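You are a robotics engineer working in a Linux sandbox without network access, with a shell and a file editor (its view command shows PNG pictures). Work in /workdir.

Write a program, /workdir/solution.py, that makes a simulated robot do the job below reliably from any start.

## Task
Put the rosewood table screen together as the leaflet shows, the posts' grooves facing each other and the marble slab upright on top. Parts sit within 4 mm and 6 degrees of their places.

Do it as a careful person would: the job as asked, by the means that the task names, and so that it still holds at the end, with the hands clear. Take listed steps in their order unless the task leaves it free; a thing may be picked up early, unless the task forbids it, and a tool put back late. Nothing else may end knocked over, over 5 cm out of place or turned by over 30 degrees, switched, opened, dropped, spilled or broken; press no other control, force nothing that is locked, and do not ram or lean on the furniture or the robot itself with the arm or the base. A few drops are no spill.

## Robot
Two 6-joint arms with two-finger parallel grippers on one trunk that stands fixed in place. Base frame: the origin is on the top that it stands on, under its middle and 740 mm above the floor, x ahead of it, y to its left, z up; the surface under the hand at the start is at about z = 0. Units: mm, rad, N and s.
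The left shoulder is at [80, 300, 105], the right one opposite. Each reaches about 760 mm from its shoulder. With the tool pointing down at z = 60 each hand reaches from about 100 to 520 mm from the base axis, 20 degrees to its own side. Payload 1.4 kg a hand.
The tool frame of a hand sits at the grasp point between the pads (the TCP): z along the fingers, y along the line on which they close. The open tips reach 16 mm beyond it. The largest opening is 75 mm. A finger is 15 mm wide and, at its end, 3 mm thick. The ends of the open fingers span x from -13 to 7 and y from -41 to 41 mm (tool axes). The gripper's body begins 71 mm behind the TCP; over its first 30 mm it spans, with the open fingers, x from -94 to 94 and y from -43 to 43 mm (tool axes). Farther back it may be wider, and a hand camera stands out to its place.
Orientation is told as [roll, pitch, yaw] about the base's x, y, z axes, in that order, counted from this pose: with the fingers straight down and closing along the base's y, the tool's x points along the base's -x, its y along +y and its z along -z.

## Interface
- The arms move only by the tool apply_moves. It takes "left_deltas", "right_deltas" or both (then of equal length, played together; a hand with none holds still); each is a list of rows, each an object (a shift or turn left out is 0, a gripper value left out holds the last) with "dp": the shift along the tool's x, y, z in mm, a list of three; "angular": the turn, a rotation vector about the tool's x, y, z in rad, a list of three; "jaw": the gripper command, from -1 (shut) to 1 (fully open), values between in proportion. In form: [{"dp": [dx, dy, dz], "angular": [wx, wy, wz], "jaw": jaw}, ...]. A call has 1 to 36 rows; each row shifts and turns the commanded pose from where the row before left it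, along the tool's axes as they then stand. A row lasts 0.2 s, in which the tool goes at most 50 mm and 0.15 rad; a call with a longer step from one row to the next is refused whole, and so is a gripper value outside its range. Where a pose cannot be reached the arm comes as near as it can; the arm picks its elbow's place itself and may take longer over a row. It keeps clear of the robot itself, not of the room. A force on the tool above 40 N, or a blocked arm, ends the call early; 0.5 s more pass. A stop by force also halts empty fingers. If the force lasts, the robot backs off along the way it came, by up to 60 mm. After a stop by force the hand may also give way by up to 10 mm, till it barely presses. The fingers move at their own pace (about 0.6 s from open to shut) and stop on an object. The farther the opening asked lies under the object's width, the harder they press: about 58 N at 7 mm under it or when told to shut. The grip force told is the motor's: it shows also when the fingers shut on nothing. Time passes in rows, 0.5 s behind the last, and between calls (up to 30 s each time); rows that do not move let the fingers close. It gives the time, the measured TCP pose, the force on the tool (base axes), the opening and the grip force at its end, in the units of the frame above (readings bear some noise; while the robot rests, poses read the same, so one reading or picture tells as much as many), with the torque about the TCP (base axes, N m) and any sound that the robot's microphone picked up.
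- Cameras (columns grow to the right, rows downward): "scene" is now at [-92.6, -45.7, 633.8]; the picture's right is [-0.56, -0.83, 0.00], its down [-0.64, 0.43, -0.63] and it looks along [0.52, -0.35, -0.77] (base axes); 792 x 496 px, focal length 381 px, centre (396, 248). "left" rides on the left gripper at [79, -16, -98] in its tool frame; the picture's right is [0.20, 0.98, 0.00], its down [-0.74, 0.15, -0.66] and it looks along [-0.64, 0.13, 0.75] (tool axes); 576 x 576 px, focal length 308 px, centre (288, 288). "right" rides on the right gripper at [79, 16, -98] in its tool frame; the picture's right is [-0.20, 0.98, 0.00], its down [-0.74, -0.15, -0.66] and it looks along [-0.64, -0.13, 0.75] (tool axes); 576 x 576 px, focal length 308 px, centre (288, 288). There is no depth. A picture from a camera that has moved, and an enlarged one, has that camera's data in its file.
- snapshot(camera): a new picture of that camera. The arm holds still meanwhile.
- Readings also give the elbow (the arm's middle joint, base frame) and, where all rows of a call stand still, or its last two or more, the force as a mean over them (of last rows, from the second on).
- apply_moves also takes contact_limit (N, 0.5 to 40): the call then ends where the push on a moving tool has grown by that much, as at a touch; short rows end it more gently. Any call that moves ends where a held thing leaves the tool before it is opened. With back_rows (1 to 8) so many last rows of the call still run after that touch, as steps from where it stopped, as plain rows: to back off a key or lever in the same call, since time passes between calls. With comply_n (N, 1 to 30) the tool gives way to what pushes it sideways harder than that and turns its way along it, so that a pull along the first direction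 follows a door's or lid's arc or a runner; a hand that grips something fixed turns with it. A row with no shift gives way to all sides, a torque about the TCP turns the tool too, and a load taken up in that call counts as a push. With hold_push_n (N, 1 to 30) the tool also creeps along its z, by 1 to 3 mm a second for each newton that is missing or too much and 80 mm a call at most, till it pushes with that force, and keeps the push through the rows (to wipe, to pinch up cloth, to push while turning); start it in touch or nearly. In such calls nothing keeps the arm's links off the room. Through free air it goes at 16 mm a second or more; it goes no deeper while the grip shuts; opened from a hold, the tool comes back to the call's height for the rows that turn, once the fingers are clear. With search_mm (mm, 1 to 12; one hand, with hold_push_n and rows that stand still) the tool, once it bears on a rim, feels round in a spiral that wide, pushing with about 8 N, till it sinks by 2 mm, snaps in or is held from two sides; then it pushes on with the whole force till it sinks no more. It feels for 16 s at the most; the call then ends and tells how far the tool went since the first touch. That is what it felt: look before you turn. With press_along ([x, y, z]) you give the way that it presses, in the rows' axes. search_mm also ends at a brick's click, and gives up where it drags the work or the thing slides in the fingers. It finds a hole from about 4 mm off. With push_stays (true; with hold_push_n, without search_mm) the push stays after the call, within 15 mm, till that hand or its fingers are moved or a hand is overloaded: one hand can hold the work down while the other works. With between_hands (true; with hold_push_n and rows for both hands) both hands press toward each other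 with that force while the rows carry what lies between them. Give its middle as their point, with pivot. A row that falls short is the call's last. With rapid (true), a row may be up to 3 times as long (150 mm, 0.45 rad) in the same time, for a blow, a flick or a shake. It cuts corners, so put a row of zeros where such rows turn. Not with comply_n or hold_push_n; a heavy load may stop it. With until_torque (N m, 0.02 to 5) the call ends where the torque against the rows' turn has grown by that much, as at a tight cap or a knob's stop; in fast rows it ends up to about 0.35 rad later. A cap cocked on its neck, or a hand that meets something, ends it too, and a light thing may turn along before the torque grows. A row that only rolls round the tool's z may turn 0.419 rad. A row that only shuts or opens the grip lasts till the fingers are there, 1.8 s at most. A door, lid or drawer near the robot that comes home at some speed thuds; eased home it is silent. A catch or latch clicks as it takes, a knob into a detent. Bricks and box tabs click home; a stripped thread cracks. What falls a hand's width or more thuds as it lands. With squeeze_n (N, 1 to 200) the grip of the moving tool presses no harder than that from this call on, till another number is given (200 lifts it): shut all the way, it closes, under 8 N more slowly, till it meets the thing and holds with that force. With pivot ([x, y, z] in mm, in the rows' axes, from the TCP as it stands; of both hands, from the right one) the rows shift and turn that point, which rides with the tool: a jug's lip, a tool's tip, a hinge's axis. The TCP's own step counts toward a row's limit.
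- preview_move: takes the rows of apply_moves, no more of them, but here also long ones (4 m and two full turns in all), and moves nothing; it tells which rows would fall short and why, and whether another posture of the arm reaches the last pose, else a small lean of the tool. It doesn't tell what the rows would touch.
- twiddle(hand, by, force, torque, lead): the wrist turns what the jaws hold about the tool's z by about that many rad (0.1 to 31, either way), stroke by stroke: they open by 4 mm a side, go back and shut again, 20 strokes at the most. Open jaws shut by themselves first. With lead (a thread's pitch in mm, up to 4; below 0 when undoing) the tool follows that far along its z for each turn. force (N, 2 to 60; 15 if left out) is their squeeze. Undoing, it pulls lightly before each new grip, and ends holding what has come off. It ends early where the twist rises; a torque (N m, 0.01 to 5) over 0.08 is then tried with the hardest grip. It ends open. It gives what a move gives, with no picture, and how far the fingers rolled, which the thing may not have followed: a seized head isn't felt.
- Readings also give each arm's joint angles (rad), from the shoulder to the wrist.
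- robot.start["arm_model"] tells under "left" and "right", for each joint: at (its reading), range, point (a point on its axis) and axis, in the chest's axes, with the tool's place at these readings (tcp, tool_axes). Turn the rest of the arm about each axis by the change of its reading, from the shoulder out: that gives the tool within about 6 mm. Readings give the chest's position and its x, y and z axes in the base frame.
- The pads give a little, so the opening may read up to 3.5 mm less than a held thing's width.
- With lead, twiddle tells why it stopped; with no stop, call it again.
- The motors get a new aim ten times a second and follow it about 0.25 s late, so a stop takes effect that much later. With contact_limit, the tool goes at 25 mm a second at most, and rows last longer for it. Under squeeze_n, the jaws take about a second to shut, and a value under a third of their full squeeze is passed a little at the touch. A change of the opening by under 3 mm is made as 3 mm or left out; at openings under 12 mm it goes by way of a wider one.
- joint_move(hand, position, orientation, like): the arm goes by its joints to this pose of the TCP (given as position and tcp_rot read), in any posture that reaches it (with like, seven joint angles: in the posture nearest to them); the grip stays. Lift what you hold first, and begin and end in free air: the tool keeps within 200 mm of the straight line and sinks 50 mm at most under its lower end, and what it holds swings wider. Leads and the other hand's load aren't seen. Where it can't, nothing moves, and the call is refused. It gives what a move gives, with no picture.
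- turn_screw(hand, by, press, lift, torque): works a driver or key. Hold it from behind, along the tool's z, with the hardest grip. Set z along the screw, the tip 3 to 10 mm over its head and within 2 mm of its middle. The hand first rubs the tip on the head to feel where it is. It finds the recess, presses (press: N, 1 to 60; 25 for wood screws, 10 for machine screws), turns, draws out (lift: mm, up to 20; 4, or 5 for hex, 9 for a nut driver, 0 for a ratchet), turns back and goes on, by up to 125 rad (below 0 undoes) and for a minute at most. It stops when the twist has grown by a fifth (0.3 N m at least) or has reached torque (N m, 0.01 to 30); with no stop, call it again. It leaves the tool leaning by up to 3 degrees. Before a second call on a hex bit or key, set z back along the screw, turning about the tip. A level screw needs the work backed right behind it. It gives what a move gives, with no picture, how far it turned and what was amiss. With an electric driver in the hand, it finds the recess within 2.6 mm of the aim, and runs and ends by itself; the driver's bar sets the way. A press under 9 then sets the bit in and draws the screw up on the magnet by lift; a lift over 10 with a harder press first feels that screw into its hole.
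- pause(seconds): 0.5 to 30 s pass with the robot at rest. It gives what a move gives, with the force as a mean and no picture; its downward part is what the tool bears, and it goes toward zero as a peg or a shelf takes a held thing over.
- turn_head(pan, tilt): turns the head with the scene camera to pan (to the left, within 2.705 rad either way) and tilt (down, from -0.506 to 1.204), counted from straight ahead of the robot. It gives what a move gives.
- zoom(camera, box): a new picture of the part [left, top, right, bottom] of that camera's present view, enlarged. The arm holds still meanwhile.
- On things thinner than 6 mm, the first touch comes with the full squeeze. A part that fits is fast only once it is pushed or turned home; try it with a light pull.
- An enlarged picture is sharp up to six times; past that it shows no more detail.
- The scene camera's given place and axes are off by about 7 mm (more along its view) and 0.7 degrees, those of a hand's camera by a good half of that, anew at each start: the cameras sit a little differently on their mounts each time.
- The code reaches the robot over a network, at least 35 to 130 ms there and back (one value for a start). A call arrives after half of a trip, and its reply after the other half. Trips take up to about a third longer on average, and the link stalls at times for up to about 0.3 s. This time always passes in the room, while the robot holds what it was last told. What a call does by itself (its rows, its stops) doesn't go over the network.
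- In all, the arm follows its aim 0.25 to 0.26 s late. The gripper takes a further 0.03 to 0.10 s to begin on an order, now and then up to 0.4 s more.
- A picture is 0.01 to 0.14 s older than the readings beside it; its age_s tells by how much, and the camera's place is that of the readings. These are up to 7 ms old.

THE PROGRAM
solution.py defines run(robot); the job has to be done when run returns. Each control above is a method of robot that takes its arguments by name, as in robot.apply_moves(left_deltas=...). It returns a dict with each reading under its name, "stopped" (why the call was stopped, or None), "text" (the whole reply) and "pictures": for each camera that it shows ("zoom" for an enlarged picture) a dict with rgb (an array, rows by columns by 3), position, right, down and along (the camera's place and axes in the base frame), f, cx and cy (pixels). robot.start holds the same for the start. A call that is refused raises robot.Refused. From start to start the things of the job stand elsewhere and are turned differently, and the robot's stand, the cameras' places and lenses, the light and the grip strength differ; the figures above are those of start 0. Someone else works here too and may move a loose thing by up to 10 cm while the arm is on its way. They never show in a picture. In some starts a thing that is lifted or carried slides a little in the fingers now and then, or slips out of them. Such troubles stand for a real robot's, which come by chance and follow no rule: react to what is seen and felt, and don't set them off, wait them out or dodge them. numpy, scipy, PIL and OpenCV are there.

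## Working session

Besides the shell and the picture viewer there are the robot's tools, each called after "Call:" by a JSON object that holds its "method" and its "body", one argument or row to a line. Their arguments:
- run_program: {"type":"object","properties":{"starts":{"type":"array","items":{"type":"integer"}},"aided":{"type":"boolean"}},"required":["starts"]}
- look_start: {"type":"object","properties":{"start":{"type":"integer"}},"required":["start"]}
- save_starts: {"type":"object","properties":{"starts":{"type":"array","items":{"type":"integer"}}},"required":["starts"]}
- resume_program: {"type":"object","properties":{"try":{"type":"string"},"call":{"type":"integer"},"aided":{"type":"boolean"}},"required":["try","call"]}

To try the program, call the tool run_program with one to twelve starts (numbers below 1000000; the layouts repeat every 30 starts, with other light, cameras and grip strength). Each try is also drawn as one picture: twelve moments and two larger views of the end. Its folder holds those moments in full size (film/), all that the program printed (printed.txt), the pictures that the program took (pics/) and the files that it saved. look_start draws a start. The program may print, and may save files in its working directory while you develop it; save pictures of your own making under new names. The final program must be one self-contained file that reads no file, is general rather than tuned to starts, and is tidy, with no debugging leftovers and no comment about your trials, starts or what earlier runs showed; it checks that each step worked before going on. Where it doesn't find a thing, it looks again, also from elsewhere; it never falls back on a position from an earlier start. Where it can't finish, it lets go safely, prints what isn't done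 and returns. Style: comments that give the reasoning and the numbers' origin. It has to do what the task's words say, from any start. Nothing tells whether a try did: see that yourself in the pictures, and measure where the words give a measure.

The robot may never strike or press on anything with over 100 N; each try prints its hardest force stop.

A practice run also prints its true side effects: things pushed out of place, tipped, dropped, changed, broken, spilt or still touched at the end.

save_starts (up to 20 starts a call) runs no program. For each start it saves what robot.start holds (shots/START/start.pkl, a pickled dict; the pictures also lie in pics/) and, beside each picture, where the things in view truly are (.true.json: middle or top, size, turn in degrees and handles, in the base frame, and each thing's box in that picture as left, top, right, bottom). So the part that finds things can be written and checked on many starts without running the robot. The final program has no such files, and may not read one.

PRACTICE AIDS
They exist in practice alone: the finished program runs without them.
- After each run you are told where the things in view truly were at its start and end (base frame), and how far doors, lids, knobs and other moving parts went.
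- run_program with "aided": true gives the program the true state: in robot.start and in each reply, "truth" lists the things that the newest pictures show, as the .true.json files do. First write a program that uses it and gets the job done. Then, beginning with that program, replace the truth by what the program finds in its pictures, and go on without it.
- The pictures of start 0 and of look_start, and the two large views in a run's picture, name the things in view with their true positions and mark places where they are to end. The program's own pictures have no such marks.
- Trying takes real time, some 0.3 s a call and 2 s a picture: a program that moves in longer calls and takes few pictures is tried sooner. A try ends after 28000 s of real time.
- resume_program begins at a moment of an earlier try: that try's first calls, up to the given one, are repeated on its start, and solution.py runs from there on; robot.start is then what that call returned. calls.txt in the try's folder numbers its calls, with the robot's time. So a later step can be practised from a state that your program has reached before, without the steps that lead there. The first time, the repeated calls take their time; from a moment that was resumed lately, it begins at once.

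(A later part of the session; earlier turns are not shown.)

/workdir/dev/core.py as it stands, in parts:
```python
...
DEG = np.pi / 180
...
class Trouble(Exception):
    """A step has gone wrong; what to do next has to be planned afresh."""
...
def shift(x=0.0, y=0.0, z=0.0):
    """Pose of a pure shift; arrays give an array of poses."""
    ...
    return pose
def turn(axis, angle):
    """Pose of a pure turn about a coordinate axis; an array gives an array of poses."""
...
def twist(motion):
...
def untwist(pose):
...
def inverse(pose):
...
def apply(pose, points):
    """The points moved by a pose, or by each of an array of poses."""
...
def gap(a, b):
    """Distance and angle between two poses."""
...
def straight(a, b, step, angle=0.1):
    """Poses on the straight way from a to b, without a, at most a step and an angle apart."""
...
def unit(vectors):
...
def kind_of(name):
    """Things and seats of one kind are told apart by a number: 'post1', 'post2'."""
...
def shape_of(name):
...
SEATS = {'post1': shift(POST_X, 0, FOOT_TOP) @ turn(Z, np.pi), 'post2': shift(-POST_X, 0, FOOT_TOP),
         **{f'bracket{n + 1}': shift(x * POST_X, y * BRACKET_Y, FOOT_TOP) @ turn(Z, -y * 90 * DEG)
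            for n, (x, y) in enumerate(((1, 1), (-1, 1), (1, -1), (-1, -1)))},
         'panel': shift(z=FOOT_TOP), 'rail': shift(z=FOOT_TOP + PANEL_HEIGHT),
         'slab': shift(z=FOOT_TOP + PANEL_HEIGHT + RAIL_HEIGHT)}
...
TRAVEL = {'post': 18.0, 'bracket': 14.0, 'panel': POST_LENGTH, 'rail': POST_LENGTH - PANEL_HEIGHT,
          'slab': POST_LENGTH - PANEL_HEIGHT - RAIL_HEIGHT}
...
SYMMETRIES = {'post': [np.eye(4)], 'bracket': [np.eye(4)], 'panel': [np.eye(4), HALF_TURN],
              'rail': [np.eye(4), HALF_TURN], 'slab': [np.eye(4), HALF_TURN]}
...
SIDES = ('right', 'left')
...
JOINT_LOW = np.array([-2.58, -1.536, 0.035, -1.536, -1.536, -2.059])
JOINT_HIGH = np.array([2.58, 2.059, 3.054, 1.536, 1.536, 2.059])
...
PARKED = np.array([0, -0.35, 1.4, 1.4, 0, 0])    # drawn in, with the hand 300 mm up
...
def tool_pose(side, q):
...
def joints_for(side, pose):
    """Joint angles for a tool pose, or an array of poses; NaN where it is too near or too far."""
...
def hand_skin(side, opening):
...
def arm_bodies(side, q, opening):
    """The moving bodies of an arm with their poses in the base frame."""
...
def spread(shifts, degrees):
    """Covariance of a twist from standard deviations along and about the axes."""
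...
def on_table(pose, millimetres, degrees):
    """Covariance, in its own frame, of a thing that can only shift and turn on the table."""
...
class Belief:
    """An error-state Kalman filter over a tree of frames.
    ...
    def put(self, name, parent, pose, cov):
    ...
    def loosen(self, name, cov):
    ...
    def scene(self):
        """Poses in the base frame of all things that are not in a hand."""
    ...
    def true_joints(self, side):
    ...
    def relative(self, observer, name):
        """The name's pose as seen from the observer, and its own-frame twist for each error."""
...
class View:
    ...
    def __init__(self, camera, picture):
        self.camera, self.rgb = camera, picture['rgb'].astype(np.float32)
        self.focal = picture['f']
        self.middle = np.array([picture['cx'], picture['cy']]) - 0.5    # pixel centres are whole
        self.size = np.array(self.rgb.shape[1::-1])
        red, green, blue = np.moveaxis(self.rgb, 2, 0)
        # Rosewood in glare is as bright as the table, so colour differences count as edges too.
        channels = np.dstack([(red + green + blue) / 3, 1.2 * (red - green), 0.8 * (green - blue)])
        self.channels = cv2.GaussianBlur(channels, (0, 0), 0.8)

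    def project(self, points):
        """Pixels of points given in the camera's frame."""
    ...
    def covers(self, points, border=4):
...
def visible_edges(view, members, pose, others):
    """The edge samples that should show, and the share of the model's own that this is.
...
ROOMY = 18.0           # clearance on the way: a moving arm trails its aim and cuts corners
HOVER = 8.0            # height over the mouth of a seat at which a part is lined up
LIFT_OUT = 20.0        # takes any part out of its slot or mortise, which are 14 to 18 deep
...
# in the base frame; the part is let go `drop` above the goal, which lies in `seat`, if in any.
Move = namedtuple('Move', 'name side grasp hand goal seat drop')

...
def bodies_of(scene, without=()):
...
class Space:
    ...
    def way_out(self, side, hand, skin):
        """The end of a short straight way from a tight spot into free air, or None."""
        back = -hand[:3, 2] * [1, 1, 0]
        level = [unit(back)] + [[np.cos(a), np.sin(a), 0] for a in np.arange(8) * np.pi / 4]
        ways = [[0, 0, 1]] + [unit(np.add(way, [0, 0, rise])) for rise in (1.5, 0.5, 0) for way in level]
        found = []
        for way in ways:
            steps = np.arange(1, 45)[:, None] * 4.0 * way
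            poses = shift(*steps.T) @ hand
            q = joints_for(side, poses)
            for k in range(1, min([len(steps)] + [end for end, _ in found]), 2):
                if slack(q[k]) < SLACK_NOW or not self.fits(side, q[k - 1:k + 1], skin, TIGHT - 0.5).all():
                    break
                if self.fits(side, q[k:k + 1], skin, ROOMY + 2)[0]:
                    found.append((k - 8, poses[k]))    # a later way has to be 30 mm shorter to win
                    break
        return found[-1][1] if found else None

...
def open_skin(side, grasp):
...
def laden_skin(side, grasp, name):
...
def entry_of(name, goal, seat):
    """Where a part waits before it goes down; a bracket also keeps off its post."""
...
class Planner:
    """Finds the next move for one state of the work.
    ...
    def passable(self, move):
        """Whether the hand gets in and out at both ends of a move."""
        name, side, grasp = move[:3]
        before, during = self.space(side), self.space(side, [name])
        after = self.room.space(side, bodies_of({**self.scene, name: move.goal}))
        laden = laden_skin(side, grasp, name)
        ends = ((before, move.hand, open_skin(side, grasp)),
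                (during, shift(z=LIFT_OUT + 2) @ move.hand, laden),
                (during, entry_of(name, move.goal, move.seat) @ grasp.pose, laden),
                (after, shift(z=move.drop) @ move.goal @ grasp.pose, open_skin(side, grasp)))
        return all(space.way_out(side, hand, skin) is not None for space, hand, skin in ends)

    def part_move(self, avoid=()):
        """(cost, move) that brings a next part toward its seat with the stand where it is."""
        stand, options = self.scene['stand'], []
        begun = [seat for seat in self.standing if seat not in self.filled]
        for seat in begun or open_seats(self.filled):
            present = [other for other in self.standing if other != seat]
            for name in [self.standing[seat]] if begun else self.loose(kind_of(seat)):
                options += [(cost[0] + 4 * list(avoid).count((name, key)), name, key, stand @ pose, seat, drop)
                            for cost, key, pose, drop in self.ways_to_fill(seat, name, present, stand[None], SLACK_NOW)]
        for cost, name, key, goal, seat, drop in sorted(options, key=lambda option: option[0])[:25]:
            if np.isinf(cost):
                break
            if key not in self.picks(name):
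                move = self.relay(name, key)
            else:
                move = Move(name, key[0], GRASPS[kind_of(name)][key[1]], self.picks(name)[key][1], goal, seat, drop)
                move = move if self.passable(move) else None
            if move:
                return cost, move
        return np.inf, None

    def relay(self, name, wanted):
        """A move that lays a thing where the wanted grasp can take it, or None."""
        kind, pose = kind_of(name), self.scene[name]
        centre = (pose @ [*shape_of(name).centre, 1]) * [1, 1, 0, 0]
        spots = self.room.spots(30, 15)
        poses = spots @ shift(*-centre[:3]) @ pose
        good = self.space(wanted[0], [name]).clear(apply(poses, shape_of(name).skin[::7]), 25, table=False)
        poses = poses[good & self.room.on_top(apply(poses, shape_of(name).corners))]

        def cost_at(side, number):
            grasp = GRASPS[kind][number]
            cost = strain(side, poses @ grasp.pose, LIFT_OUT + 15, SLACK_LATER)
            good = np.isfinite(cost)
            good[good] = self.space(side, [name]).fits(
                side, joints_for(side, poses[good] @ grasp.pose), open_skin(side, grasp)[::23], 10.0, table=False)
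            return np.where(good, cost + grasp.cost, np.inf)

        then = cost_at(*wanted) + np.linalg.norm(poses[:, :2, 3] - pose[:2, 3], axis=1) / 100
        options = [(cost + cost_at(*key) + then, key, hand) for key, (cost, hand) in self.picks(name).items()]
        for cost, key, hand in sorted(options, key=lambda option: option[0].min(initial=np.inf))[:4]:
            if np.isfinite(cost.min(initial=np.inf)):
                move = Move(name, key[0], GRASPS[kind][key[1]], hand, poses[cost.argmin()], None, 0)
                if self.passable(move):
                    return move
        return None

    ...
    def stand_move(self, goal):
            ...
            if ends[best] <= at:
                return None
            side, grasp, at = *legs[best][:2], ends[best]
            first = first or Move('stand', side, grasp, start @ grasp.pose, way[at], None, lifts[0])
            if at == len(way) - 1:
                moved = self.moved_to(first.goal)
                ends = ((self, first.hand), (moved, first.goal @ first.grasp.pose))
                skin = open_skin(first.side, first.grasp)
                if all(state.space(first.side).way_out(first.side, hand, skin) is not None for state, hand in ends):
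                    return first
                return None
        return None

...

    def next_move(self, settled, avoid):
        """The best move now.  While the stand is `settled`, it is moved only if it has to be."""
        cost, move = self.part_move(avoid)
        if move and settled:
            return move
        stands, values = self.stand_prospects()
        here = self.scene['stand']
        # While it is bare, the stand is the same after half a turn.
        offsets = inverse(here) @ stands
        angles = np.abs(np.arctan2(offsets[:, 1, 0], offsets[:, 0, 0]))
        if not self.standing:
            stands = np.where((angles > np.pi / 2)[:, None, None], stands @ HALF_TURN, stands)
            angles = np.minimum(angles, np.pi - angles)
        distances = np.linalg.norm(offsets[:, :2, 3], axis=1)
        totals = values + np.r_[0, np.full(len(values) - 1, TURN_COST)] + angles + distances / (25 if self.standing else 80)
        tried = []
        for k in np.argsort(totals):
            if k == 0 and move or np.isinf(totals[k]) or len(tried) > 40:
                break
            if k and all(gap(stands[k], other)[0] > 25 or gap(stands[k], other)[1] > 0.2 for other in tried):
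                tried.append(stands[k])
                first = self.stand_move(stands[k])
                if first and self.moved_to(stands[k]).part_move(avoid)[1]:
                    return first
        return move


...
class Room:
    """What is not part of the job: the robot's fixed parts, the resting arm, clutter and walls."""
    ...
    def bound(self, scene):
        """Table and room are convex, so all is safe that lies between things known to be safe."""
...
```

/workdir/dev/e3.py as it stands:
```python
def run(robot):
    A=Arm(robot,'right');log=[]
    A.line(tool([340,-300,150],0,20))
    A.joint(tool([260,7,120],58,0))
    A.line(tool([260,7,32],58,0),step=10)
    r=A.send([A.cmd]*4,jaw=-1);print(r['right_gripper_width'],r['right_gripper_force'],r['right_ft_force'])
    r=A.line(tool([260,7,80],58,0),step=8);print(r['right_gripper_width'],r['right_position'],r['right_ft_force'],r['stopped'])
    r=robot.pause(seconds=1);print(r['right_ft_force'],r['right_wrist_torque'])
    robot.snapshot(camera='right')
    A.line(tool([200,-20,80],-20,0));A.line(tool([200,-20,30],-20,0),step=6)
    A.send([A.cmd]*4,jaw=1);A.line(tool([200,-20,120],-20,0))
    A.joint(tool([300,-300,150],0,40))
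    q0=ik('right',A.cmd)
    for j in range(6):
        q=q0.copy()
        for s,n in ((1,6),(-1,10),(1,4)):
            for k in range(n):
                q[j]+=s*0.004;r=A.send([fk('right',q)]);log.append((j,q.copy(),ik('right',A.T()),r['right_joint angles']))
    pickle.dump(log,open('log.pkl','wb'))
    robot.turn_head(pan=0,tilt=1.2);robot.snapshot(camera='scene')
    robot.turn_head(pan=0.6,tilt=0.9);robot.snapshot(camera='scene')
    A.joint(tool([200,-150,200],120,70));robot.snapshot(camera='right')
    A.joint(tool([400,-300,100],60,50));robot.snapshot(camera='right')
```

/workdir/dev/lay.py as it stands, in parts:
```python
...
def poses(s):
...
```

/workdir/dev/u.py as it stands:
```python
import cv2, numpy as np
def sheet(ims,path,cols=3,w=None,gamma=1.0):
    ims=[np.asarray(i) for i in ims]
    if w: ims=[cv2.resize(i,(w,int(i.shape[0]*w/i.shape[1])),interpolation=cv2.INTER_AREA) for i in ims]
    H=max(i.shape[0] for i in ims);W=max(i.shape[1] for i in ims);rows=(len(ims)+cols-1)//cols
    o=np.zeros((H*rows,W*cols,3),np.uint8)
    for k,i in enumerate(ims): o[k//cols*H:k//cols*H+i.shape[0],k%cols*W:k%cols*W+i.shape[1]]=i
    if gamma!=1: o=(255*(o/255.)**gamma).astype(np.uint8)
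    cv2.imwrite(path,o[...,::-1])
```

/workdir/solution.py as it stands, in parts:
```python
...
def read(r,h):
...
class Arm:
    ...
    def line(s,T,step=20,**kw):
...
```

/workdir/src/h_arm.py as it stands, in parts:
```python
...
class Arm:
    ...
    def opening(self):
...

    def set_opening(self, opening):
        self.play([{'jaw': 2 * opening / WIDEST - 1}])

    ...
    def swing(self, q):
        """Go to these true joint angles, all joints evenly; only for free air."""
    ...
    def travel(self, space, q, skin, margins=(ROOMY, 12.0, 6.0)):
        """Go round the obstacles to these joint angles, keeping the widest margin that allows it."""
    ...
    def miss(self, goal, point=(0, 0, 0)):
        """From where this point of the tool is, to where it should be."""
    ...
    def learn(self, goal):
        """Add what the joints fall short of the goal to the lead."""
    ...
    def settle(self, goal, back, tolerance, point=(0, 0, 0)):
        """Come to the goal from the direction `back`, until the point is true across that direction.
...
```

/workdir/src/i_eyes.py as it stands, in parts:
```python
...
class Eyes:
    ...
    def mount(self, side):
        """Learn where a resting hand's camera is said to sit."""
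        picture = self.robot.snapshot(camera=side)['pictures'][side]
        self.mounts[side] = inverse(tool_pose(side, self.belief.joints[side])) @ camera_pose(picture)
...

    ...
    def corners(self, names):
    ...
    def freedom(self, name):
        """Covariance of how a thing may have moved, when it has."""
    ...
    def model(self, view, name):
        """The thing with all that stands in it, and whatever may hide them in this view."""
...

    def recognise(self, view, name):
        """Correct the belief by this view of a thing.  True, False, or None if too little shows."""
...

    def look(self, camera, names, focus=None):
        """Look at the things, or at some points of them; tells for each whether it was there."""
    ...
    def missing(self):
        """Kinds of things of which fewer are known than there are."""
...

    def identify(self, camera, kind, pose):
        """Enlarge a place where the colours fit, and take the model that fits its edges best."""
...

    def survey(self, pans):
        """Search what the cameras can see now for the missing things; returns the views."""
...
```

```bash
cd /workdir/src; cat > j_job.py <<'E'
# ---------------------------------------------------------------------------------------------
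# The job
# ---------------------------------------------------------------------------------------------

UP = np.array([0.0, 0, 1])


class Job:
    def __init__(self, robot):
        self.belief = Belief()
        self.arms = {side: Arm(robot, self.belief, side) for side in SIDES}
        self.eyes = Eyes(robot, self.belief, self.arms)
        self.standing, self.filled = {}, set()
        self.practised, self.avoid, self.settled, self.working = set(), [], False, None
        self.room = None

    def space(self, side):
        return self.room.space(side, bodies_of(self.belief.scene()))

    def wake(self):
        """Draw both arms in, out of the head camera's way."""
        parked, reach = {}, []
        for side, arm in self.arms.items():
            start = self.belief.true_joints(side)
            parked[side] = np.r_[start[0], PARKED[1:]]
            reach += [apply(pose, body.corners) for q in (start, parked[side]) for body, pose in arm_bodies(side, q, WIDEST)]
            # Up first: the hand may start right behind the slab.
            arm.swing(start - [0, 0.3, 0, 0, 0, 0])
            arm.swing(parked[side])
            self.eyes.mount(side)
        self.room = Room(parked, np.vstack(reach))

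    def take_stock(self):
        shots = self.eyes.survey((0.5, -0.3, -1.1))
        for outward in (0.9, -0.6):
            if set(self.eyes.missing()) <= {'leaflet'}:
                break
            for side, arm in self.arms.items():
                arm.swing(self.room.parked[side] + [outward * (1 if side == 'left' else -1), 0, 0, 0, 0, 0])
            self.eyes.survey((0.5, -0.3, -1.1))
        for side, arm in self.arms.items():
            arm.swing(self.room.parked[side])
        self.room.bound(self.belief.scene())

    def practise(self, side):
        """Look at the stand or the holder from very different postures, to learn the arm's errors."""
        arm, lens, space = self.arms[side], self.eyes.lenses[side], self.space(side)
        names = ('stand', 'holder')
        q = np.random.default_rng(0).uniform(JOINT_LOW + 0.2, JOINT_HIGH - 0.2, (60000, 6))
        tools = tool_pose(side, q)
        cameras = tools @ self.eyes.mounts[side]
        good = np.zeros(len(q), bool)
        for name in names:
            seen = np.einsum('nij,ni->nj', cameras[:, :3, :3], self.belief.pose(name)[:3, 3] + 20 * UP - cameras[:, :3, 3])
            # The fingers cover the lower half of the picture.
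            good |= lens.covers(seen, 150) & (seen[:, 1] < 0) & (np.linalg.norm(seen, axis=1) < 400)
        good &= (tools[:, 2, 2] < -0.4) & np.isfinite(joints_for(side, tools)).all(1) & (tools[:, 2, 3] < 260)
        skin = hand_skin(side, WIDEST)
        q = q[good]
        q = q[space.fits(side, q, skin[::5], 45.0)]
        visited = [np.array([0, 0, 1.4, 1.4, 0, 0])]
        for _ in range(6):
            novelty = np.min([np.linalg.norm(q - other, axis=1) for other in visited], 0)
            visited.append(q[novelty.argmax()])
        visited = visited[1:]
        while visited:
            here = self.belief.true_joints(side)
            goal = visited.pop(np.argmin([np.linalg.norm(here - other) for other in visited]))
            arm.travel(self.space(side), goal, skin, (35.0, ROOMY))
            view = self.eyes.view(side)
            for name in sorted(self.belief.scene(), key=lambda name: name not in names):
                if self.belief.parent[name] is None and kind_of(name) != 'leaflet':
                    self.eyes.recognise(view, name)
        self.practised.add(side)

    def use(self, side):
        if self.working not in (None, side):
            arm = self.arms[self.working]
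            arm.travel(self.space(self.working), self.room.parked[self.working], hand_skin(self.working, round(arm.opening())))
        self.working = side

    def must_see(self, camera, names, focus=None):
        for name, seen in self.eyes.look(camera, names, focus).items():
            if seen is False:
                raise Trouble(f'the {name} is not where it was')

    def pick(self, move):
        name, side, grasp = move[:3]
        arm, belief = self.arms[side], self.belief
        names = [belief.parent[name], name] if belief.parent[name] else [name]
        way = move.ways[0]
        arm.set_opening(grasp.opening)

        def hand(back=0.0):
            return shift(*back * unit(way)) @ belief.pose(name) @ move.hand

        arm.travel(self.space(side), joints_for(side, hand(np.linalg.norm(way))), open_skin(side, grasp))
        self.must_see(side, names)
        arm.line(hand(22.0), 10.0)
        self.must_see(side, names)
        arm.settle(hand(RUN_UP), way, 1.0)
        arm.line(hand())
        if np.linalg.norm(arm.miss(hand())) > 1.5:
            arm.learn(hand())
            arm.line(hand())
        arm.set_opening(0.0)
        if not -3.5 < arm.opening() - grasp.width < 2.0:
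            raise Trouble(f'the grip on the {name} is {arm.opening():.0f} mm wide')
        # The pads have centred the thing and squared it up.
        held = inverse(belief.pose(side)) @ belief.pose(name)
        off = untwist(held @ grasp.pose)
        belief.put(name, side, twist(off * [1, 0, 1, 0, 1, 0]) @ inverse(grasp.pose), spread(0.1, 0.1))
        belief.loosen(name, 0.25 * self.eyes.freedom(name))

    def lower(self, arm, hand, press):
        """Creep down to a pose of the hand and a little on; returns how far above it the hand stuck."""
        aimed = -arm.miss(hand)[2]
        while True:
            aimed = max(aimed - 15.0, -press)
            arm.line(shift(z=aimed) @ hand)
            height = -arm.miss(hand)[2]
            if aimed == -press or height - aimed > 7.0:
                return height

    def place(self, move):
        name, side, grasp = move[:3]
        arm, belief = self.arms[side], self.belief
        kind = kind_of(name)

        def goal():
            return belief.pose('stand' if move.seat else None) @ move.goal

        def hand(pose):
            return pose @ inverse(belief.local[name])

        def entry():
            return hand(entry_of(name, goal(), move.seat))

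        lifted = shift(z=LIFT_OUT + 2) @ arm.pose()
        arm.line(lifted)
        arm.line(shift(*move.ways[1]) @ lifted, 8.0)
        self.must_see(side, [name])
        skin = laden_skin(side, grasp, name)
        arm.travel(self.space(side), joints_for(side, shift(*move.ways[2]) @ entry()), skin)
        names = [name, 'stand'] if move.seat else [name]
        self.must_see(side, names)
        arm.line(shift(z=6) @ entry(), 8.0)
        if move.seat:
            tip = np.array([0, 0, shape_of(name).corners[:, 2].min()])
            for round_ in range(4):
                self.must_see(side, names)
                if round_ == 1:
                    self.eyes.look('scene', names)
                over = hand(shift(z=TRAVEL[kind] + HOVER) @ goal())
                point = apply(belief.local[name], tip[None])[0]
                if round_ > 1 and np.linalg.norm(arm.miss(over, point)[:2]) < 0.6:
                    break
                arm.settle(over, UP, 0.5, point)
        end = hand(shift(z=move.drop) @ goal())
        height = self.lower(arm, end, 0.0 if move.drop else 4.0)
        if height > 3.0:
            raise Trouble(f'the {name} sticks {height:.0f} mm above its place')
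        arm.line(shift(z=height) @ end)
        belief.put(name, 'stand' if move.seat else None, move.goal, spread(0.2, 0.2))
        belief.loosen(name, 0.25 * self.eyes.freedom(name))
        arm.set_opening(grasp.opening)
        arm.line(shift(*20 * unit(move.ways[3])) @ end)
        arm.line(shift(*move.ways[3]) @ end, 8.0)
        self.must_see(side, names[::-1])
        if move.seat:
            self.standing[move.seat] = name
            errors = np.array([gap(belief.local[name], SEATS[move.seat] @ symmetry) for symmetry in SYMMETRIES[kind]])
            if ((errors[:, 0] < 2.5) & (errors[:, 1] < 4 * DEG)).any():
                self.filled.add(move.seat)

    def carry_stand(self, move):
        side, grasp = move.side, move.grasp
        arm, belief = self.arms[side], self.belief
        start = belief.pose('stand')
        way = np.concatenate([start[None], straight(start, move.goal, 20, 0.1)]) @ inverse(belief.local['stand'])
        arm.line(np.concatenate([shift(z=move.drop + 1) @ way, way[-1:]]), 6.0)
        pose = belief.pose('stand')
        pose = shift(*pose[:2, 3]) @ turn(Z, np.arctan2(pose[1, 0], pose[0, 0]))
        belief.put('stand', None, pose, on_table('stand', pose, 4, 3))
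        end = arm.pose()
        arm.line(end)
        arm.set_opening(grasp.opening)
        arm.line(shift(*20 * unit(move.ways[3])) @ end)
        arm.line(shift(*move.ways[3]) @ end, 8.0)
        self.must_see(side, ['stand'])

    def step(self):
        move = Planner(self.room, self.belief.scene(), self.standing, self.filled).next_move(self.settled, self.avoid)
        if move is None:
            raise Trouble('no way is found to go on')
        self.use(move.side)
        if move.side not in self.practised:
            return self.practise(move.side)
        move = move._replace(hand=inverse(self.belief.pose(move.name)) @ move.hand,
                             goal=inverse(self.belief.pose('stand' if move.seat else None)) @ move.goal)
        self.pick(move)
        self.settled = True
        return self.carry_stand(move) if move.name == 'stand' else self.place(move)


def run(robot):
    job = Job(robot)
    job.wake()
    job.take_stock()
    while len(job.filled) < len(SEATS):
        job.step()
E
python - <<'E'
p='/workdir/src/g_plan.py';s=open(p).read()
s=s.replace("Move = namedtuple('Move', 'name side grasp hand goal seat drop')","Move = namedtuple('Move', 'name side grasp hand goal seat drop ways', defaults=[None])")
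s=s.replace("found.append((k - 8, poses[k]))","found.append((k - 8, steps[k]))")
s=s.replace('''        return all(space.way_out(side, hand, skin) is not None for space, hand, skin in ends)
''','''        ways = []
        for space, hand, skin in ends:
            ways.append(space.way_out(side, hand, skin))
            if ways[-1] is None:
                return None
        return move._replace(ways=ways)
''')
s=s.replace("                move = move if self.passable(move) else None\n","                move = self.passable(move)\n")
s=s.replace("                if self.passable(move):\n                    return move","                if move := self.passable(move):\n                    return move")
s=s.replace('''                if all(state.space(first.side).way_out(first.side, hand, skin) is not None for state, hand in ends):
                    return first
''','''                ways = [state.space(first.side).way_out(first.side, hand, skin) for state, hand in ends]
                if all(way is not None for way in ways):
                    return first._replace(ways=[ways[0], None, None, ways[1]])
''')
open(p,'w').write(s)
E
cd /workdir/dev; cat > dbg.py <<'E'

# ======================= development appendix =======================
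import pickle as _pk, time as _tm, traceback as _tb, base64 as _b64, zlib as _zl, sys as _sys
np.set_printoptions(precision=1, suppress=True, linewidth=220)
_LOG = open('log.txt', 'w'); _S = dict(calls=0, n=0, t0=_tm.time(), truth=None, t=0, pics=0)
OPT = dict(overlay=True, maxsteps=99)
def L(*a): print(f"[{_S['calls']}]", *a, file=_LOG, flush=True)
def P(*a): print(*a, flush=True); L('##', *a)
def tw(T): return untwist(T) * [1, 1, 1, 1 / DEG, 1 / DEG, 1 / DEG]
class _Robot:
    def __init__(s, r): s.r = r; s.start = r.start; s.Refused = r.Refused
    def __getattr__(s, n):
        f = getattr(s.r, n)
        def g(**k):
            _S['calls'] += 1; r = f(**k); _S['t'] = r.get('t', _S['t'])
            if n in ('zoom', 'snapshot'): _S['pics'] += 1
            if r.get('truth'): _S['truth'] = r['truth']
            if r.get('stopped'): P('STOP', n, r['stopped'][:200])
            _S['last'] = r if 'right_ft_force' in r else _S.get('last')
            for key in r:
                if 'sound' in key and r[key]: P('SOUND', r[key])
            return r
        return g
def _overlay(view, members, pose, others, text, size=400):
    edges, _ = visible_edges(view, members, pose, others)
    px = view.project(apply(pose, edges.points)); im = (255 * (view.rgb / 255) ** 0.7).astype(np.uint8)
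    if len(px): lo = px.min(0) - 25; hi = px.max(0) + 25; c = (lo + hi) / 2; h = max(hi - lo) / 2
    else: c = view.size / 2; h = max(view.size) / 2
    s = size / (2 * h); M = np.array([[s, 0, size / 2 - s * c[0]], [0, s, size / 2 - s * c[1]]])
    im = cv2.warpAffine(im, M, (size, size), flags=cv2.INTER_CUBIC)
    for p, w in zip(px, edges.weights):
        q = M @ [*p, 1]; cv2.circle(im, (int(round(q[0])), int(round(q[1]))), 0, (0, 255, 0) if w == 1 else (0, 255, 255), 1)
    cv2.putText(im, text, (3, 12), 0, 0.42, (255, 255, 0), 1)
    return im
_OV = []
def _wrap(cls, name):
    def deco(f):
        o = getattr(cls, name); setattr(cls, name, lambda s, *a, **k: f(o, s, *a, **k))
    return deco
@_wrap(Eyes, 'fit')
def _(o, s, view, name, *a, **k):
    f = o(s, view, name, *a, **k); _S.setdefault('fits', []).append((name, f, s.belief.relative(view.camera, name)[0], s.model(view, name))); return f
def _report(view, res):
    fits = _S.pop('fits', []); good = [x for x in fits if x[1]]
    if not good: return
    name, f, exp, (mem, oth) = max(good, key=lambda x: x[1].support - (0.06 if res != 'id' and x is not fits[0] else 0))
    txt = f"{len(_OV)} c{_S['calls']} {view.camera[0]} {name} {res} " + '/'.join(f'{x[1].support:.2f}' for x in good) + f' sh{f.shown:.2f}'
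    L('  fit', txt, 'f', round(view.focal), tw(inverse(exp) @ f.pose))
    _OV.append(cv2.imencode('.jpg', _overlay(view, mem, f.pose, oth, txt)[..., ::-1], [1, 90])[1])
@_wrap(Eyes, 'recognise')
def _(o, s, view, name, *a, **k):
    _S.pop('fits', None); r = o(s, view, name, *a, **k); _report(view, r); return r
@_wrap(Eyes, 'view')
def _(o, s, *a, **k):
    _S['view'] = o(s, *a, **k); return _S['view']
@_wrap(Eyes, 'identify')
def _(o, s, *a, **k):
    _S.pop('fits', None); r = o(s, *a, **k); _report(_S['view'], 'id'); return r
@_wrap(Arm, 'learn')
def _(o, s, goal):
    L('    learn miss', s.miss(goal), 'lead', s.lead * 1000); return o(s, goal)
@_wrap(Arm, 'line')
def _(o, s, goals, *a, **k):
    r = o(s, goals, *a, **k); g = np.reshape(goals, (-1, 4, 4))[-1]
    L('   line to', g[:3, 3], 'miss', s.miss(g), 'F', np.array(_S['last'][s.side + '_ft_force']), 'w', round(s.opening(), 1)); return r
@_wrap(Arm, 'settle')
def _(o, s, goal, back, tol, point=(0, 0, 0)):
    r = o(s, goal, back, tol, point); L('   settled', s.miss(goal, point), 'rot', tw(inverse(s.pose()) @ goal)[3:], 'F', np.array(_S['last'][s.side + '_ft_force'])); return r
@_wrap(Arm, 'swing')
def _(o, s, q):
    r = o(s, q); L('   swing', s.side, q.round(2).tolist(), 'err mrad', (q - s.belief.true_joints(s.side)) * 1000); return r
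@_wrap(Arm, 'set_opening')
def _(o, s, w):
    r = o(s, w); L('   jaw', w, '->', s.opening()); return r
def _desc(m):
    h = m.goal @ m.grasp.pose
    return f"{m.name}:{m.side[0]} -> {m.seat or (m.goal[:2, 3].round().tolist(), round(np.degrees(np.arctan2(m.goal[1, 0], m.goal[0, 0]))))} tilt {np.degrees(np.arccos(-h[2, 2])):.0f} drop {m.drop}"
@_wrap(Planner, 'next_move')
def _(o, s, *a, **k):
    t = _tm.time(); m = o(s, *a, **k)
    P(f"c{_S['calls']} {_tm.time() - _S['t0']:.0f}s plan({_tm.time() - t:.0f}s)", m and _desc(m)); m and L('ways', m.ways); return m
@_wrap(Job, 'step')
def _(o, s):
    _S['n'] += 1
    if _S['n'] > OPT['maxsteps']: raise SystemError('max steps')
    _save(s, f"state_{_S['calls']}.pkl")
    for n, T in s.belief.scene().items(): L('  at', n, (T @ [*shape_of(n).centre, 1])[:3], 'rel', tw(s.belief.local[n]))
    return o(s)
class _Pk(_pk.Pickler):
    def persistent_id(s, o):
        if isinstance(o, _Robot): return 'robot'
        if isinstance(o, np.ndarray) and o.ndim == 3 and o.size > 300000: return 'img'
        if isinstance(o, type) and o.__name__ in globals() and globals()[o.__name__] is o and o.__module__ == Job.__module__: return 'cls' + o.__name__
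def _dump(o):
    if isinstance(o, _Robot): return ('@robot',)
    if isinstance(o, Belief) and _S.get('inb'): return ('@belief',)
    if type(o).__name__ in ('Job', 'Belief', 'Arm', 'Eyes', 'View', 'Room'):
        return ('@obj', type(o).__name__, {k: _dump(v) for k, v in vars(o).items() if k not in ('rgb', 'channels', 'robot', 'belief', 'arms')})
    if isinstance(o, dict): return {k: _dump(v) for k, v in o.items()}
    return o
def _load(o):
    if isinstance(o, tuple) and o and isinstance(o[0], str) and o[0] == '@obj':
        x = object.__new__(globals()[o[1]]); x.__dict__.update({k: _load(v) for k, v in o[2].items()}); return x
    if isinstance(o, dict): return {k: _load(v) for k, v in o.items()}
    return o
def _save(job, path):
    _pk.dump(dict(job=_dump(job), belief=_dump(job.belief), arms=_dump(job.arms), calls=_S['calls']), open(path, 'wb'))
def _restore(d, robot, job=None):
    d = _load(d); j = d['job']
    if job is not None: job.__dict__.update(vars(j)); j = job
    j.belief = d['belief']; j.arms = d['arms']; _S['calls'] = d['calls']
    for x in (j.eyes, *j.arms.values()): x.robot = robot; x.belief = j.belief
    j.eyes.arms = j.arms; j.robot = robot
    return j
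STATE = None
_run = run
def run(robot):
    R = _Robot(robot)
    if STATE:
        d = _pk.loads(_zl.decompress(_b64.b64decode(STATE)))
        Job.__init__ = lambda s, r: _restore(d, r, s) and None
        Job.wake = Job.take_stock = lambda s: None
    try: _run(R)
    except Exception as e: P('EXC', repr(e)); L(_tb.format_exc()); print(''.join(_tb.format_tb(e.__traceback__)[-3:])[-600:])
    _pk.dump(_OV, open('ov.pkl', 'wb'))
    P(f"end calls {_S['calls']} pics {_S['pics']} real {_tm.time() - _S['t0']:.0f}s sim {_S['t']:.0f}s")
E
cat > build.py <<'E'
import glob,sys,base64,zlib
src=''.join(open(f).read() for f in sorted(glob.glob('/workdir/src/[a-z]_*.py'))).rstrip()+'\n'
open('/workdir/dev/core.py','w').write(src)
if len(sys.argv)>1:
    extra=''
    for f in sys.argv[1:]:
        if f.endswith('.py'): extra+='\n'+open('/workdir/dev/'+f).read()
        elif f.endswith('.pkl'): extra+='\nSTATE=%r\n'%base64.b64encode(zlib.compress(open(f,'rb').read())).decode()
        elif '=' in f: extra+='\nOPT.update(%s)\n'%f
    open('/workdir/solution.py','w').write(src+extra)
E
cat > so.py <<'E'
import pickle,sys,glob,cv2
from u import sheet
d=glob.glob(f'/workdir/runs/{int(sys.argv[1]):03d}_*')[0];O=pickle.load(open(d+'/ov.pkl','rb'));idx=[]
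for a in sys.argv[2:]:
    idx+=list(range(len(O)))[slice(*[int(x) if x else None for x in a.split(':')])] if ':' in a else [int(a)]
sheet([cv2.imdecode(O[i],1)[...,::-1] for i in idx],'/tmp/a.png',cols=4 if len(idx)>6 else 3)
E
python build.py dbg.py maxsteps=4 && python -c "import core"
```

```text
(no output)
```

Call:
{"method": "run_program", "body": {
  "starts": [20],
  "aided": true
}}

```text
start 20: the program ran to its end; ended at 52 s after 48 calls; force stops 0; side effects: none; picture: runs/010_start20/film.png
truly, at the start (base frame, mm): screen stand middle [357.0, -204.0, 14.0], turned 91.0 degrees; grooved post middle [162.0, -416.0, 9.0], turned 76.0 degrees; grooved post middle [250.0, -424.0, 9.0], turned 67.0 degrees; carved bracket middle [310.0, 91.0, 46.0], turned 169.0 degrees; carved bracket middle [302.0, 52.0, 46.0], turned 169.0 degrees; carved bracket middle [295.0, 12.0, 46.0], turned 169.0 degrees; carved bracket middle [287.0, -27.0, 46.0], turned 169.0 degrees; carved panel middle [345.0, 23.0, 25.0], turned -101.0 degrees; cross rail middle [414.0, -426.0, 8.0], turned -99.0 degrees; marble slab middle [391.0, 14.0, 89.0], turned -101.0 degrees; small block middle [378.0, 275.0, 11.0], turned 10.0 degrees; large cap block middle [413.0, 360.0, 18.0], turned -82.0 degrees; small block middle [388.0, 210.0, 11.0], turned -76.0 degrees; small block middle [306.0, 307.0, 11.0], turned -87.0 degrees; small block middle [306.0, 239.0, 11.0], turned -99.0 degrees; small block middle [306.0, 375.0, 11.0], turned -6.0 degrees
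truly, at the end (base frame, mm): screen stand middle [357.0, -204.0, 14.0], turned 91.0 degrees; carved bracket middle [310.0, 91.0, 46.0], turned 169.0 degrees; carved bracket middle [302.0, 52.0, 46.0], turned 169.0 degrees; carved bracket middle [295.0, 12.0, 46.0], turned 169.0 degrees; carved bracket middle [287.0, -27.0, 46.0], turned 169.0 degrees; carved panel middle [345.0, 23.0, 25.0], turned -101.0 degrees; marble slab middle [391.0, 14.0, 89.0], turned -101.0 degrees; column plinth middle [328.0, 500.0, 69.0], turned -90.0 degrees; small block middle [306.0, 375.0, 11.0], turned -6.0 degrees; small block middle [238.0, 307.0, 11.0], turned 5.0 degrees; long green arm middle [243.0, 705.0, 23.0], turned -87.0 degrees; slotted holder middle [341.0, 24.0, 11.0], turned -101.0 degrees; small block middle [306.0, 307.0, 11.0], turned -87.0 degrees; short green arm middle [303.0, 705.0, 17.0], turned -87.0 degrees; large cap block middle [413.0, 360.0, 18.0], turned -82.0 degrees; leaflet middle [573.0, -216.0, 133.0], turned -90.0 degrees
EXC Refused('row 1 steps farther than a row can; nothing moved')
  File "solution.py", line 1961, in g
    _S['calls'] += 1; r = f(**k); _S['t'] = r.get('t', _S['t'])
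                          ~^^^^^
           ~~~~~~~~~~~~^^

end calls 48 pics 27 real 58s sim 52s
```

```bash
cd /workdir/dev; cat ../runs/010_start20/log.txt | cut -c1-200; python so.py 10 0:16
```

```text
[2]    swing right [0.01, 0.16, 1.29, 1.43, 0.01, -0.01] err mrad [-0.1 -4.4 -2.4  2.7  0.3 -0.1]
[3]    swing right [0.01, -0.35, 1.4, 1.4, 0.0, 0.0] err mrad [ 2.5 -3.8  5.1 -4.2 -5.5 -4. ]
[6]    swing left [0.0, 0.15, 1.34, 1.39, -0.0, -0.0] err mrad [ -0.1 -11.5  -3.8   1.2   0.2   0.1]
[7]    swing left [0.0, -0.35, 1.4, 1.4, 0.0, 0.0] err mrad [-0.5 -0.8  3.5  4.2 -0.   0.1]
[17]   fit 0 c17 s holder id 0.60/0.39 sh0.66 f 1504 [ 3.3 -1.1  7.   0.2 -0.2  8.5]
[18]   fit 1 c18 s leaflet1 id 0.77 sh0.78 f 839 [9.4 3.1 0.3 0.1 0.1 4.6]
[19]   fit 2 c19 s leaflet2 id 0.17 sh0.56 f 964 [ 44.1 -11.4   0.2  -0.   -0.   10.2]
[20]   fit 3 c20 s leaflet2 id 0.62 sh0.58 f 933 [ 1.7 12.   0.8  0.   0.1  4.9]
[21]   fit 4 c21 s stand id 0.75 sh1.00 f 1753 [ 4.8  0.5 -0.  -0.   0.  -2.9]
[22]   fit 5 c22 s rail id 0.79/0.19/0.16 sh1.00 f 1753 [-1.1 -0.3 -0.1  0.   0.  -3.1]
[23]   fit 6 c23 s post1 id 0.53/0.63 sh1.00 f 1753 [-0.2  2.  -3.4  1.3 -0.   0. ]
[24]   fit 7 c24 s post2 id 0.27/0.30 sh0.49 f 1745 [  0.    3.6 -18.5  -1.2  -0.   -0. ]
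[25]   fit 8 c25 s post2 id 0.15/0.20 sh1.00 f 1763 [-0.1 -4.7  3.6 -2.4  0.   0. ]
[26]   fit 9 c26 s post2 id 0.22/0.23 sh1.00 f 1763 [-0.1 -5.6 -5.  -2.7 -0.   0. ]
[27]    swing right [-0.89, -0.35, 1.4, 1.4, 0.0, 0.0] err mrad [-6.2  1.5 -3.8  1.3  2.1 -0. ]
[29]    swing left [0.9, -0.35, 1.4, 1.4, 0.0, 0.0] err mrad [899.7   3.   -1.8   4.8   0.7  -0.1]
[38]   fit 10 c38 s post2 id 0.12/0.11 sh0.07 f 1763 [ 0.7 -8.2 23.6  1.1  0.  -0. ]
[41]   fit 11 c41 s post2 id 0.25/0.28 sh1.00 f 1745 [ 0.  21.3 22.8 12.7  0.   0. ]
[42]   fit 12 c42 s post2 id 0.14/0.25 sh1.00 f 1753 [ -0.1 -15.    8.9   0.8   0.    0. ]
[43]   fit 13 c43 s post2 id 0.15/0.22 sh1.00 f 1679 [  0.   14.8 -17.7   1.7  -0.   -0. ]
[46]   fit 14 c46 s post2 id 0.21/0.22 sh1.00 f 1646 [-0.  -3.6 -3.5  1.6 -0.   0. ]
[47]    swing right [0.61, -0.35, 1.4, 1.4, 0.0, 0.0] err mrad [10.1  2.6 -3.8  0.7 -7.1 -2.4]
[48] ## EXC Refused('row 1 steps farther than a row can; nothing moved')
[48] Traceback (most recent call last):
  File "solution.py", line 2069, in run
    try: _run(R)
         ~~~~^^^
  File "solution.py", line 1943, in run
    job.take_stock()
    ~~~~~~~~~~~~~~^^
  File "solution.py", line 1773, in take_stock
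    arm.swing(self.room.parked[side] + [outward * (1 if side == 'left' else -1), 0, 0, 0, 0, 0])
    ~~~~~~~~~^^^^^^^^^^^^^^^^^^^^^^^^^^^^^^^^^^^^^^^^^^^^^^^^^^^^^^^^^^^^^^^^^^^^^^^^^^^^^^^^^^^
  File "solution.py", line 1984, in <lambda>
    o = getattr(cls, name); setattr(cls, name, lambda s, *a, **k: f(o, s, *a, **k))
                                                                  ~^^^^^^^^^^^^^^^
  File "solution.py", line 2017, in _
    r = o(s, q); L('   swing', s.side, q.round(2).tolist(), 'err mrad', (q - s.belief.true_joints(s.side)) * 1000); return r
  File "solution.py", line 1509, in swing
    self.send(tool_pose(self.side, joint_way(self.side, self.belief.joints[self.side], goal, 30)))
    ~~~~~~~~~^^^^^^^^^^^^^^^^^^^^^^^^^^^^^^^^^^^^^^^^^^^^^^^^^^^^^^^^^^^^^^^^^^^^^^^^^^^^^^^^^^^^^
  File "solution.py", line 1485, in send
    self.play(rows)
    ~~~~~~~~~^^^^^^
  File "solution.py", line 1471, in play
    reply = self.robot.apply_moves(**{f'{self.side}_deltas': rows})
  File "solution.py", line 1961, in g
    _S['calls'] += 1; r = f(**k); _S['t'] = r.get('t', _S['t'])
                          ~^^^^^
           ~~~~~~~~~~~~^^
Refused: row 1 steps farther than a row can; nothing moved

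[48] ## end calls 48 pics 27 real 58s sim 52s
```

View /tmp/a.png

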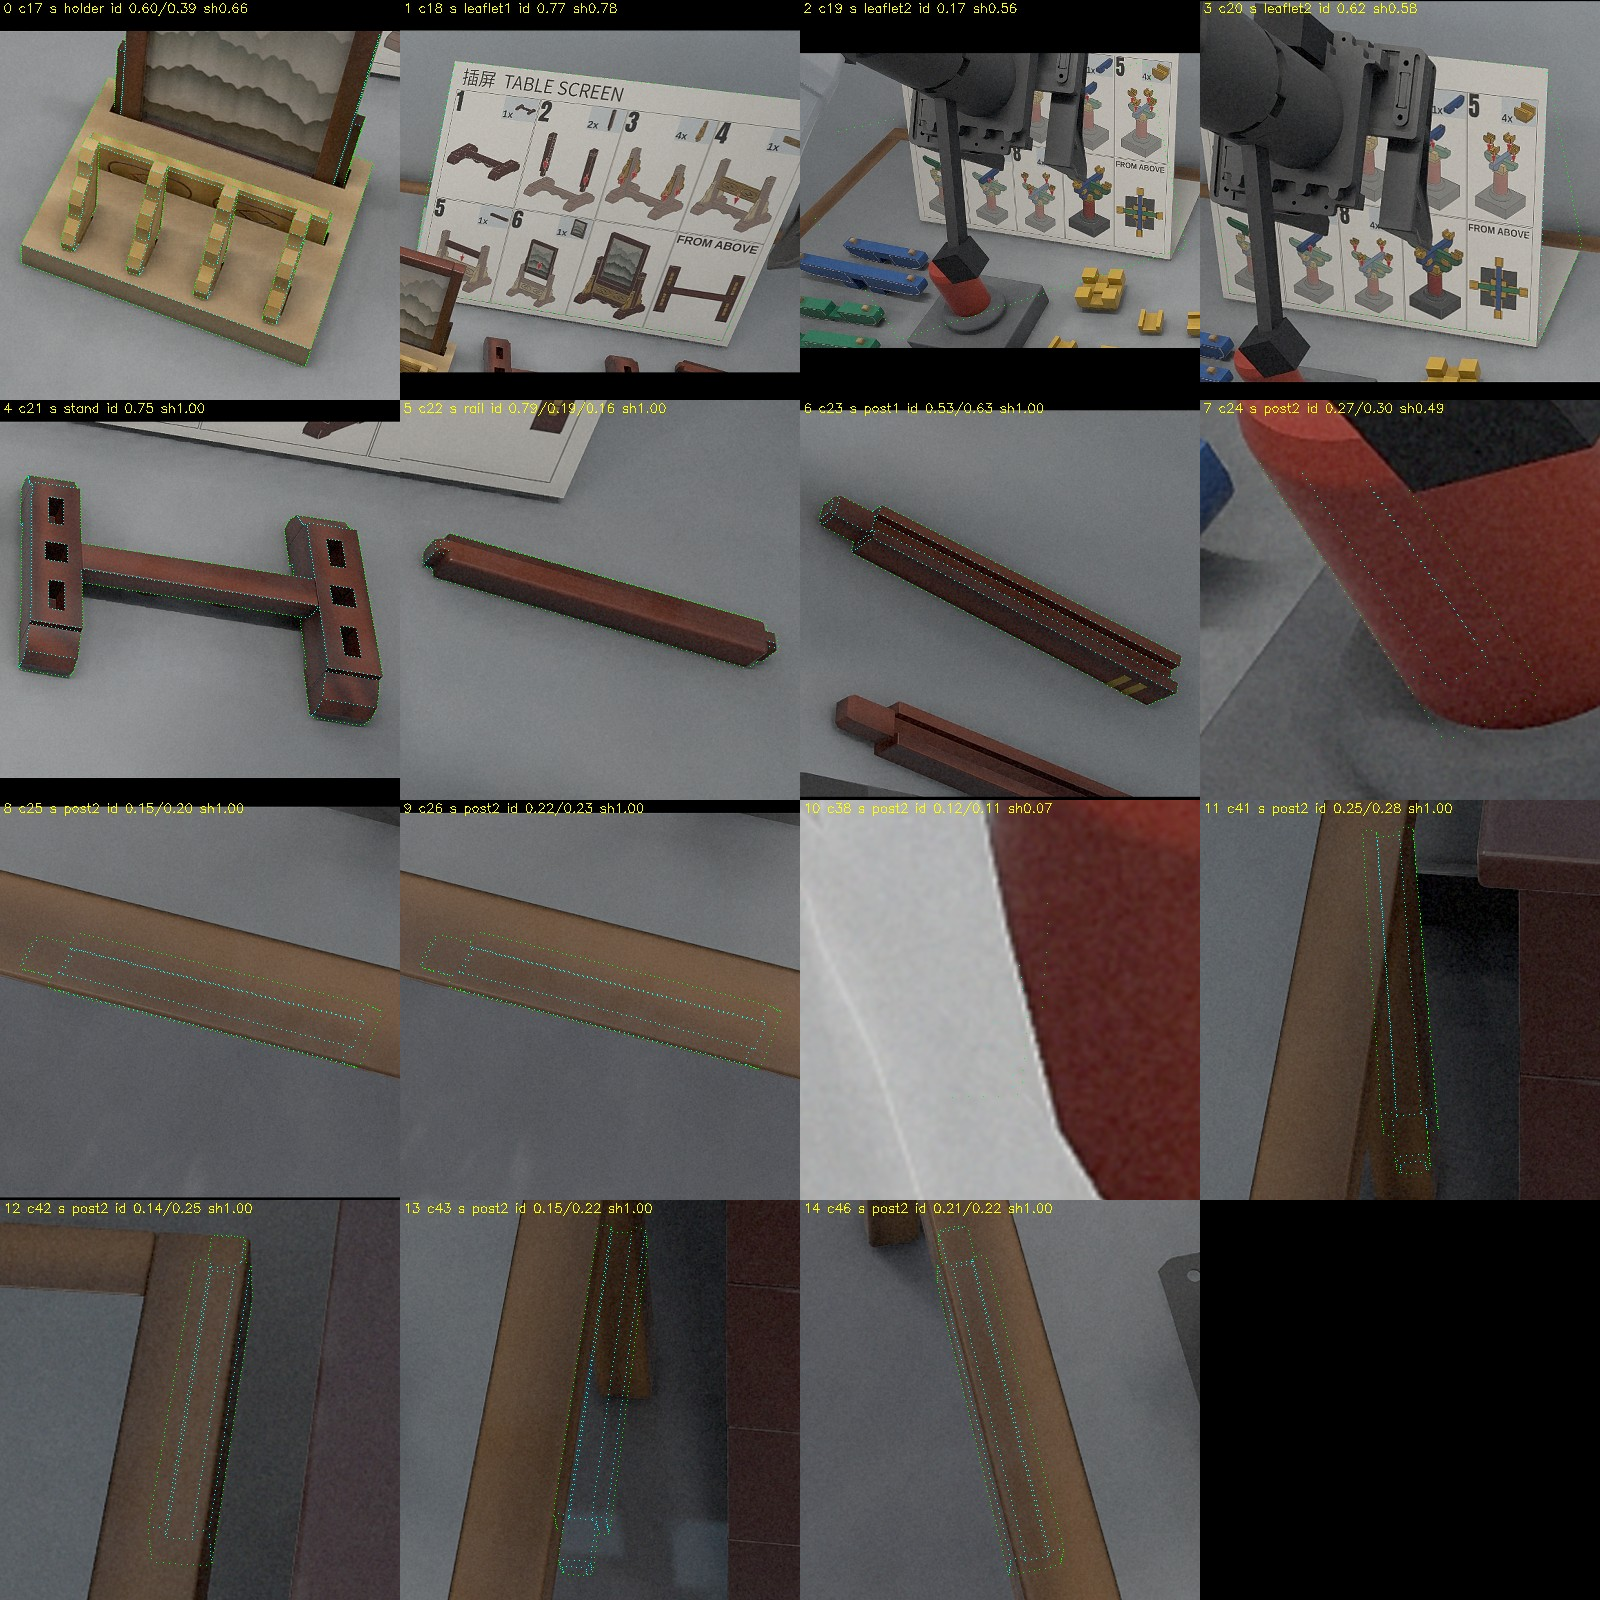

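```bash
cd /workdir/dev; python - <<'E'
import pickle,numpy as np
np.set_printoptions(precision=2,suppress=True)
r=pickle.load(open('/workdir/shots/27/start.pkl','rb'))
for h in ('right','left'):
    m=r['arm_model'][h];print(h,[ (np.array(j['axis']),j['at'],j['range']) for j in (m['joints'] if isinstance(m,dict) else m)])
E
sed -n 1,32p ../runs/010_start20/calls.txt | cut -c1-150; ls ../runs/010_start20/pics | grep png | tr '\n' ' '
python - <<'E'
import cv2
from u import sheet
import glob
sheet([cv2.imread(f)[...,::-1] for f in sorted(glob.glob('/workdir/runs/010_start20/pics/*scene.png'))[1:7]],'/tmp/a.png',cols=2,gamma=.8)
E
```

```text
1 1.4 s apply_moves
2 2.1 s joint_move
3 3.7 s apply_moves
4 3.7 s snapshot
5 5.1 s apply_moves
6 5.9 s joint_move
7 7.4 s apply_moves
8 7.5 s snapshot
9 9.1 s turn_head
10 9.2 s snapshot
11 10.8 s turn_head
12 10.8 s snapshot
13 12.4 s turn_head
14 12.5 s snapshot
15 15.7 s turn_head
16 15.8 s snapshot
17 15.8 s zoom
18 17.8 s zoom
19 18.0 s zoom
20 18.2 s zoom
21 21.6 s zoom
22 23.6 s zoom
23 24.2 s zoom
24 24.6 s zoom
25 24.9 s zoom
26 25.5 s zoom
27 29.4 s apply_moves
28 31.8 s apply_moves
29 32.5 s joint_move
30 33.8 s turn_head
31 33.8 s snapshot
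32 35.4 s turn_head
000_left.png 000_right.png 000_scene.png 004_right.png 009_left.png 011_scene.png 013_scene.png 015_scene.png 017_scene.png 018_zoom.png 019_zoom.png 020_zoom.png 021_zoom.png 022_zoom.png 024_zoom.png 025_zoom.png 026_zoom.png 027_zoom.png 028_zoom.png 034_scene.png 036_scene.png 038_scene.png 040_scene.png 041_zoom.png 043_scene.png 044_zoom.png 045_zoom.png 046_zoom.png 048_scene.png 049_zoom.png Traceback (most recent call last):
  File "<stdin>", line 5, in <module>
KeyError: 'joints'
```

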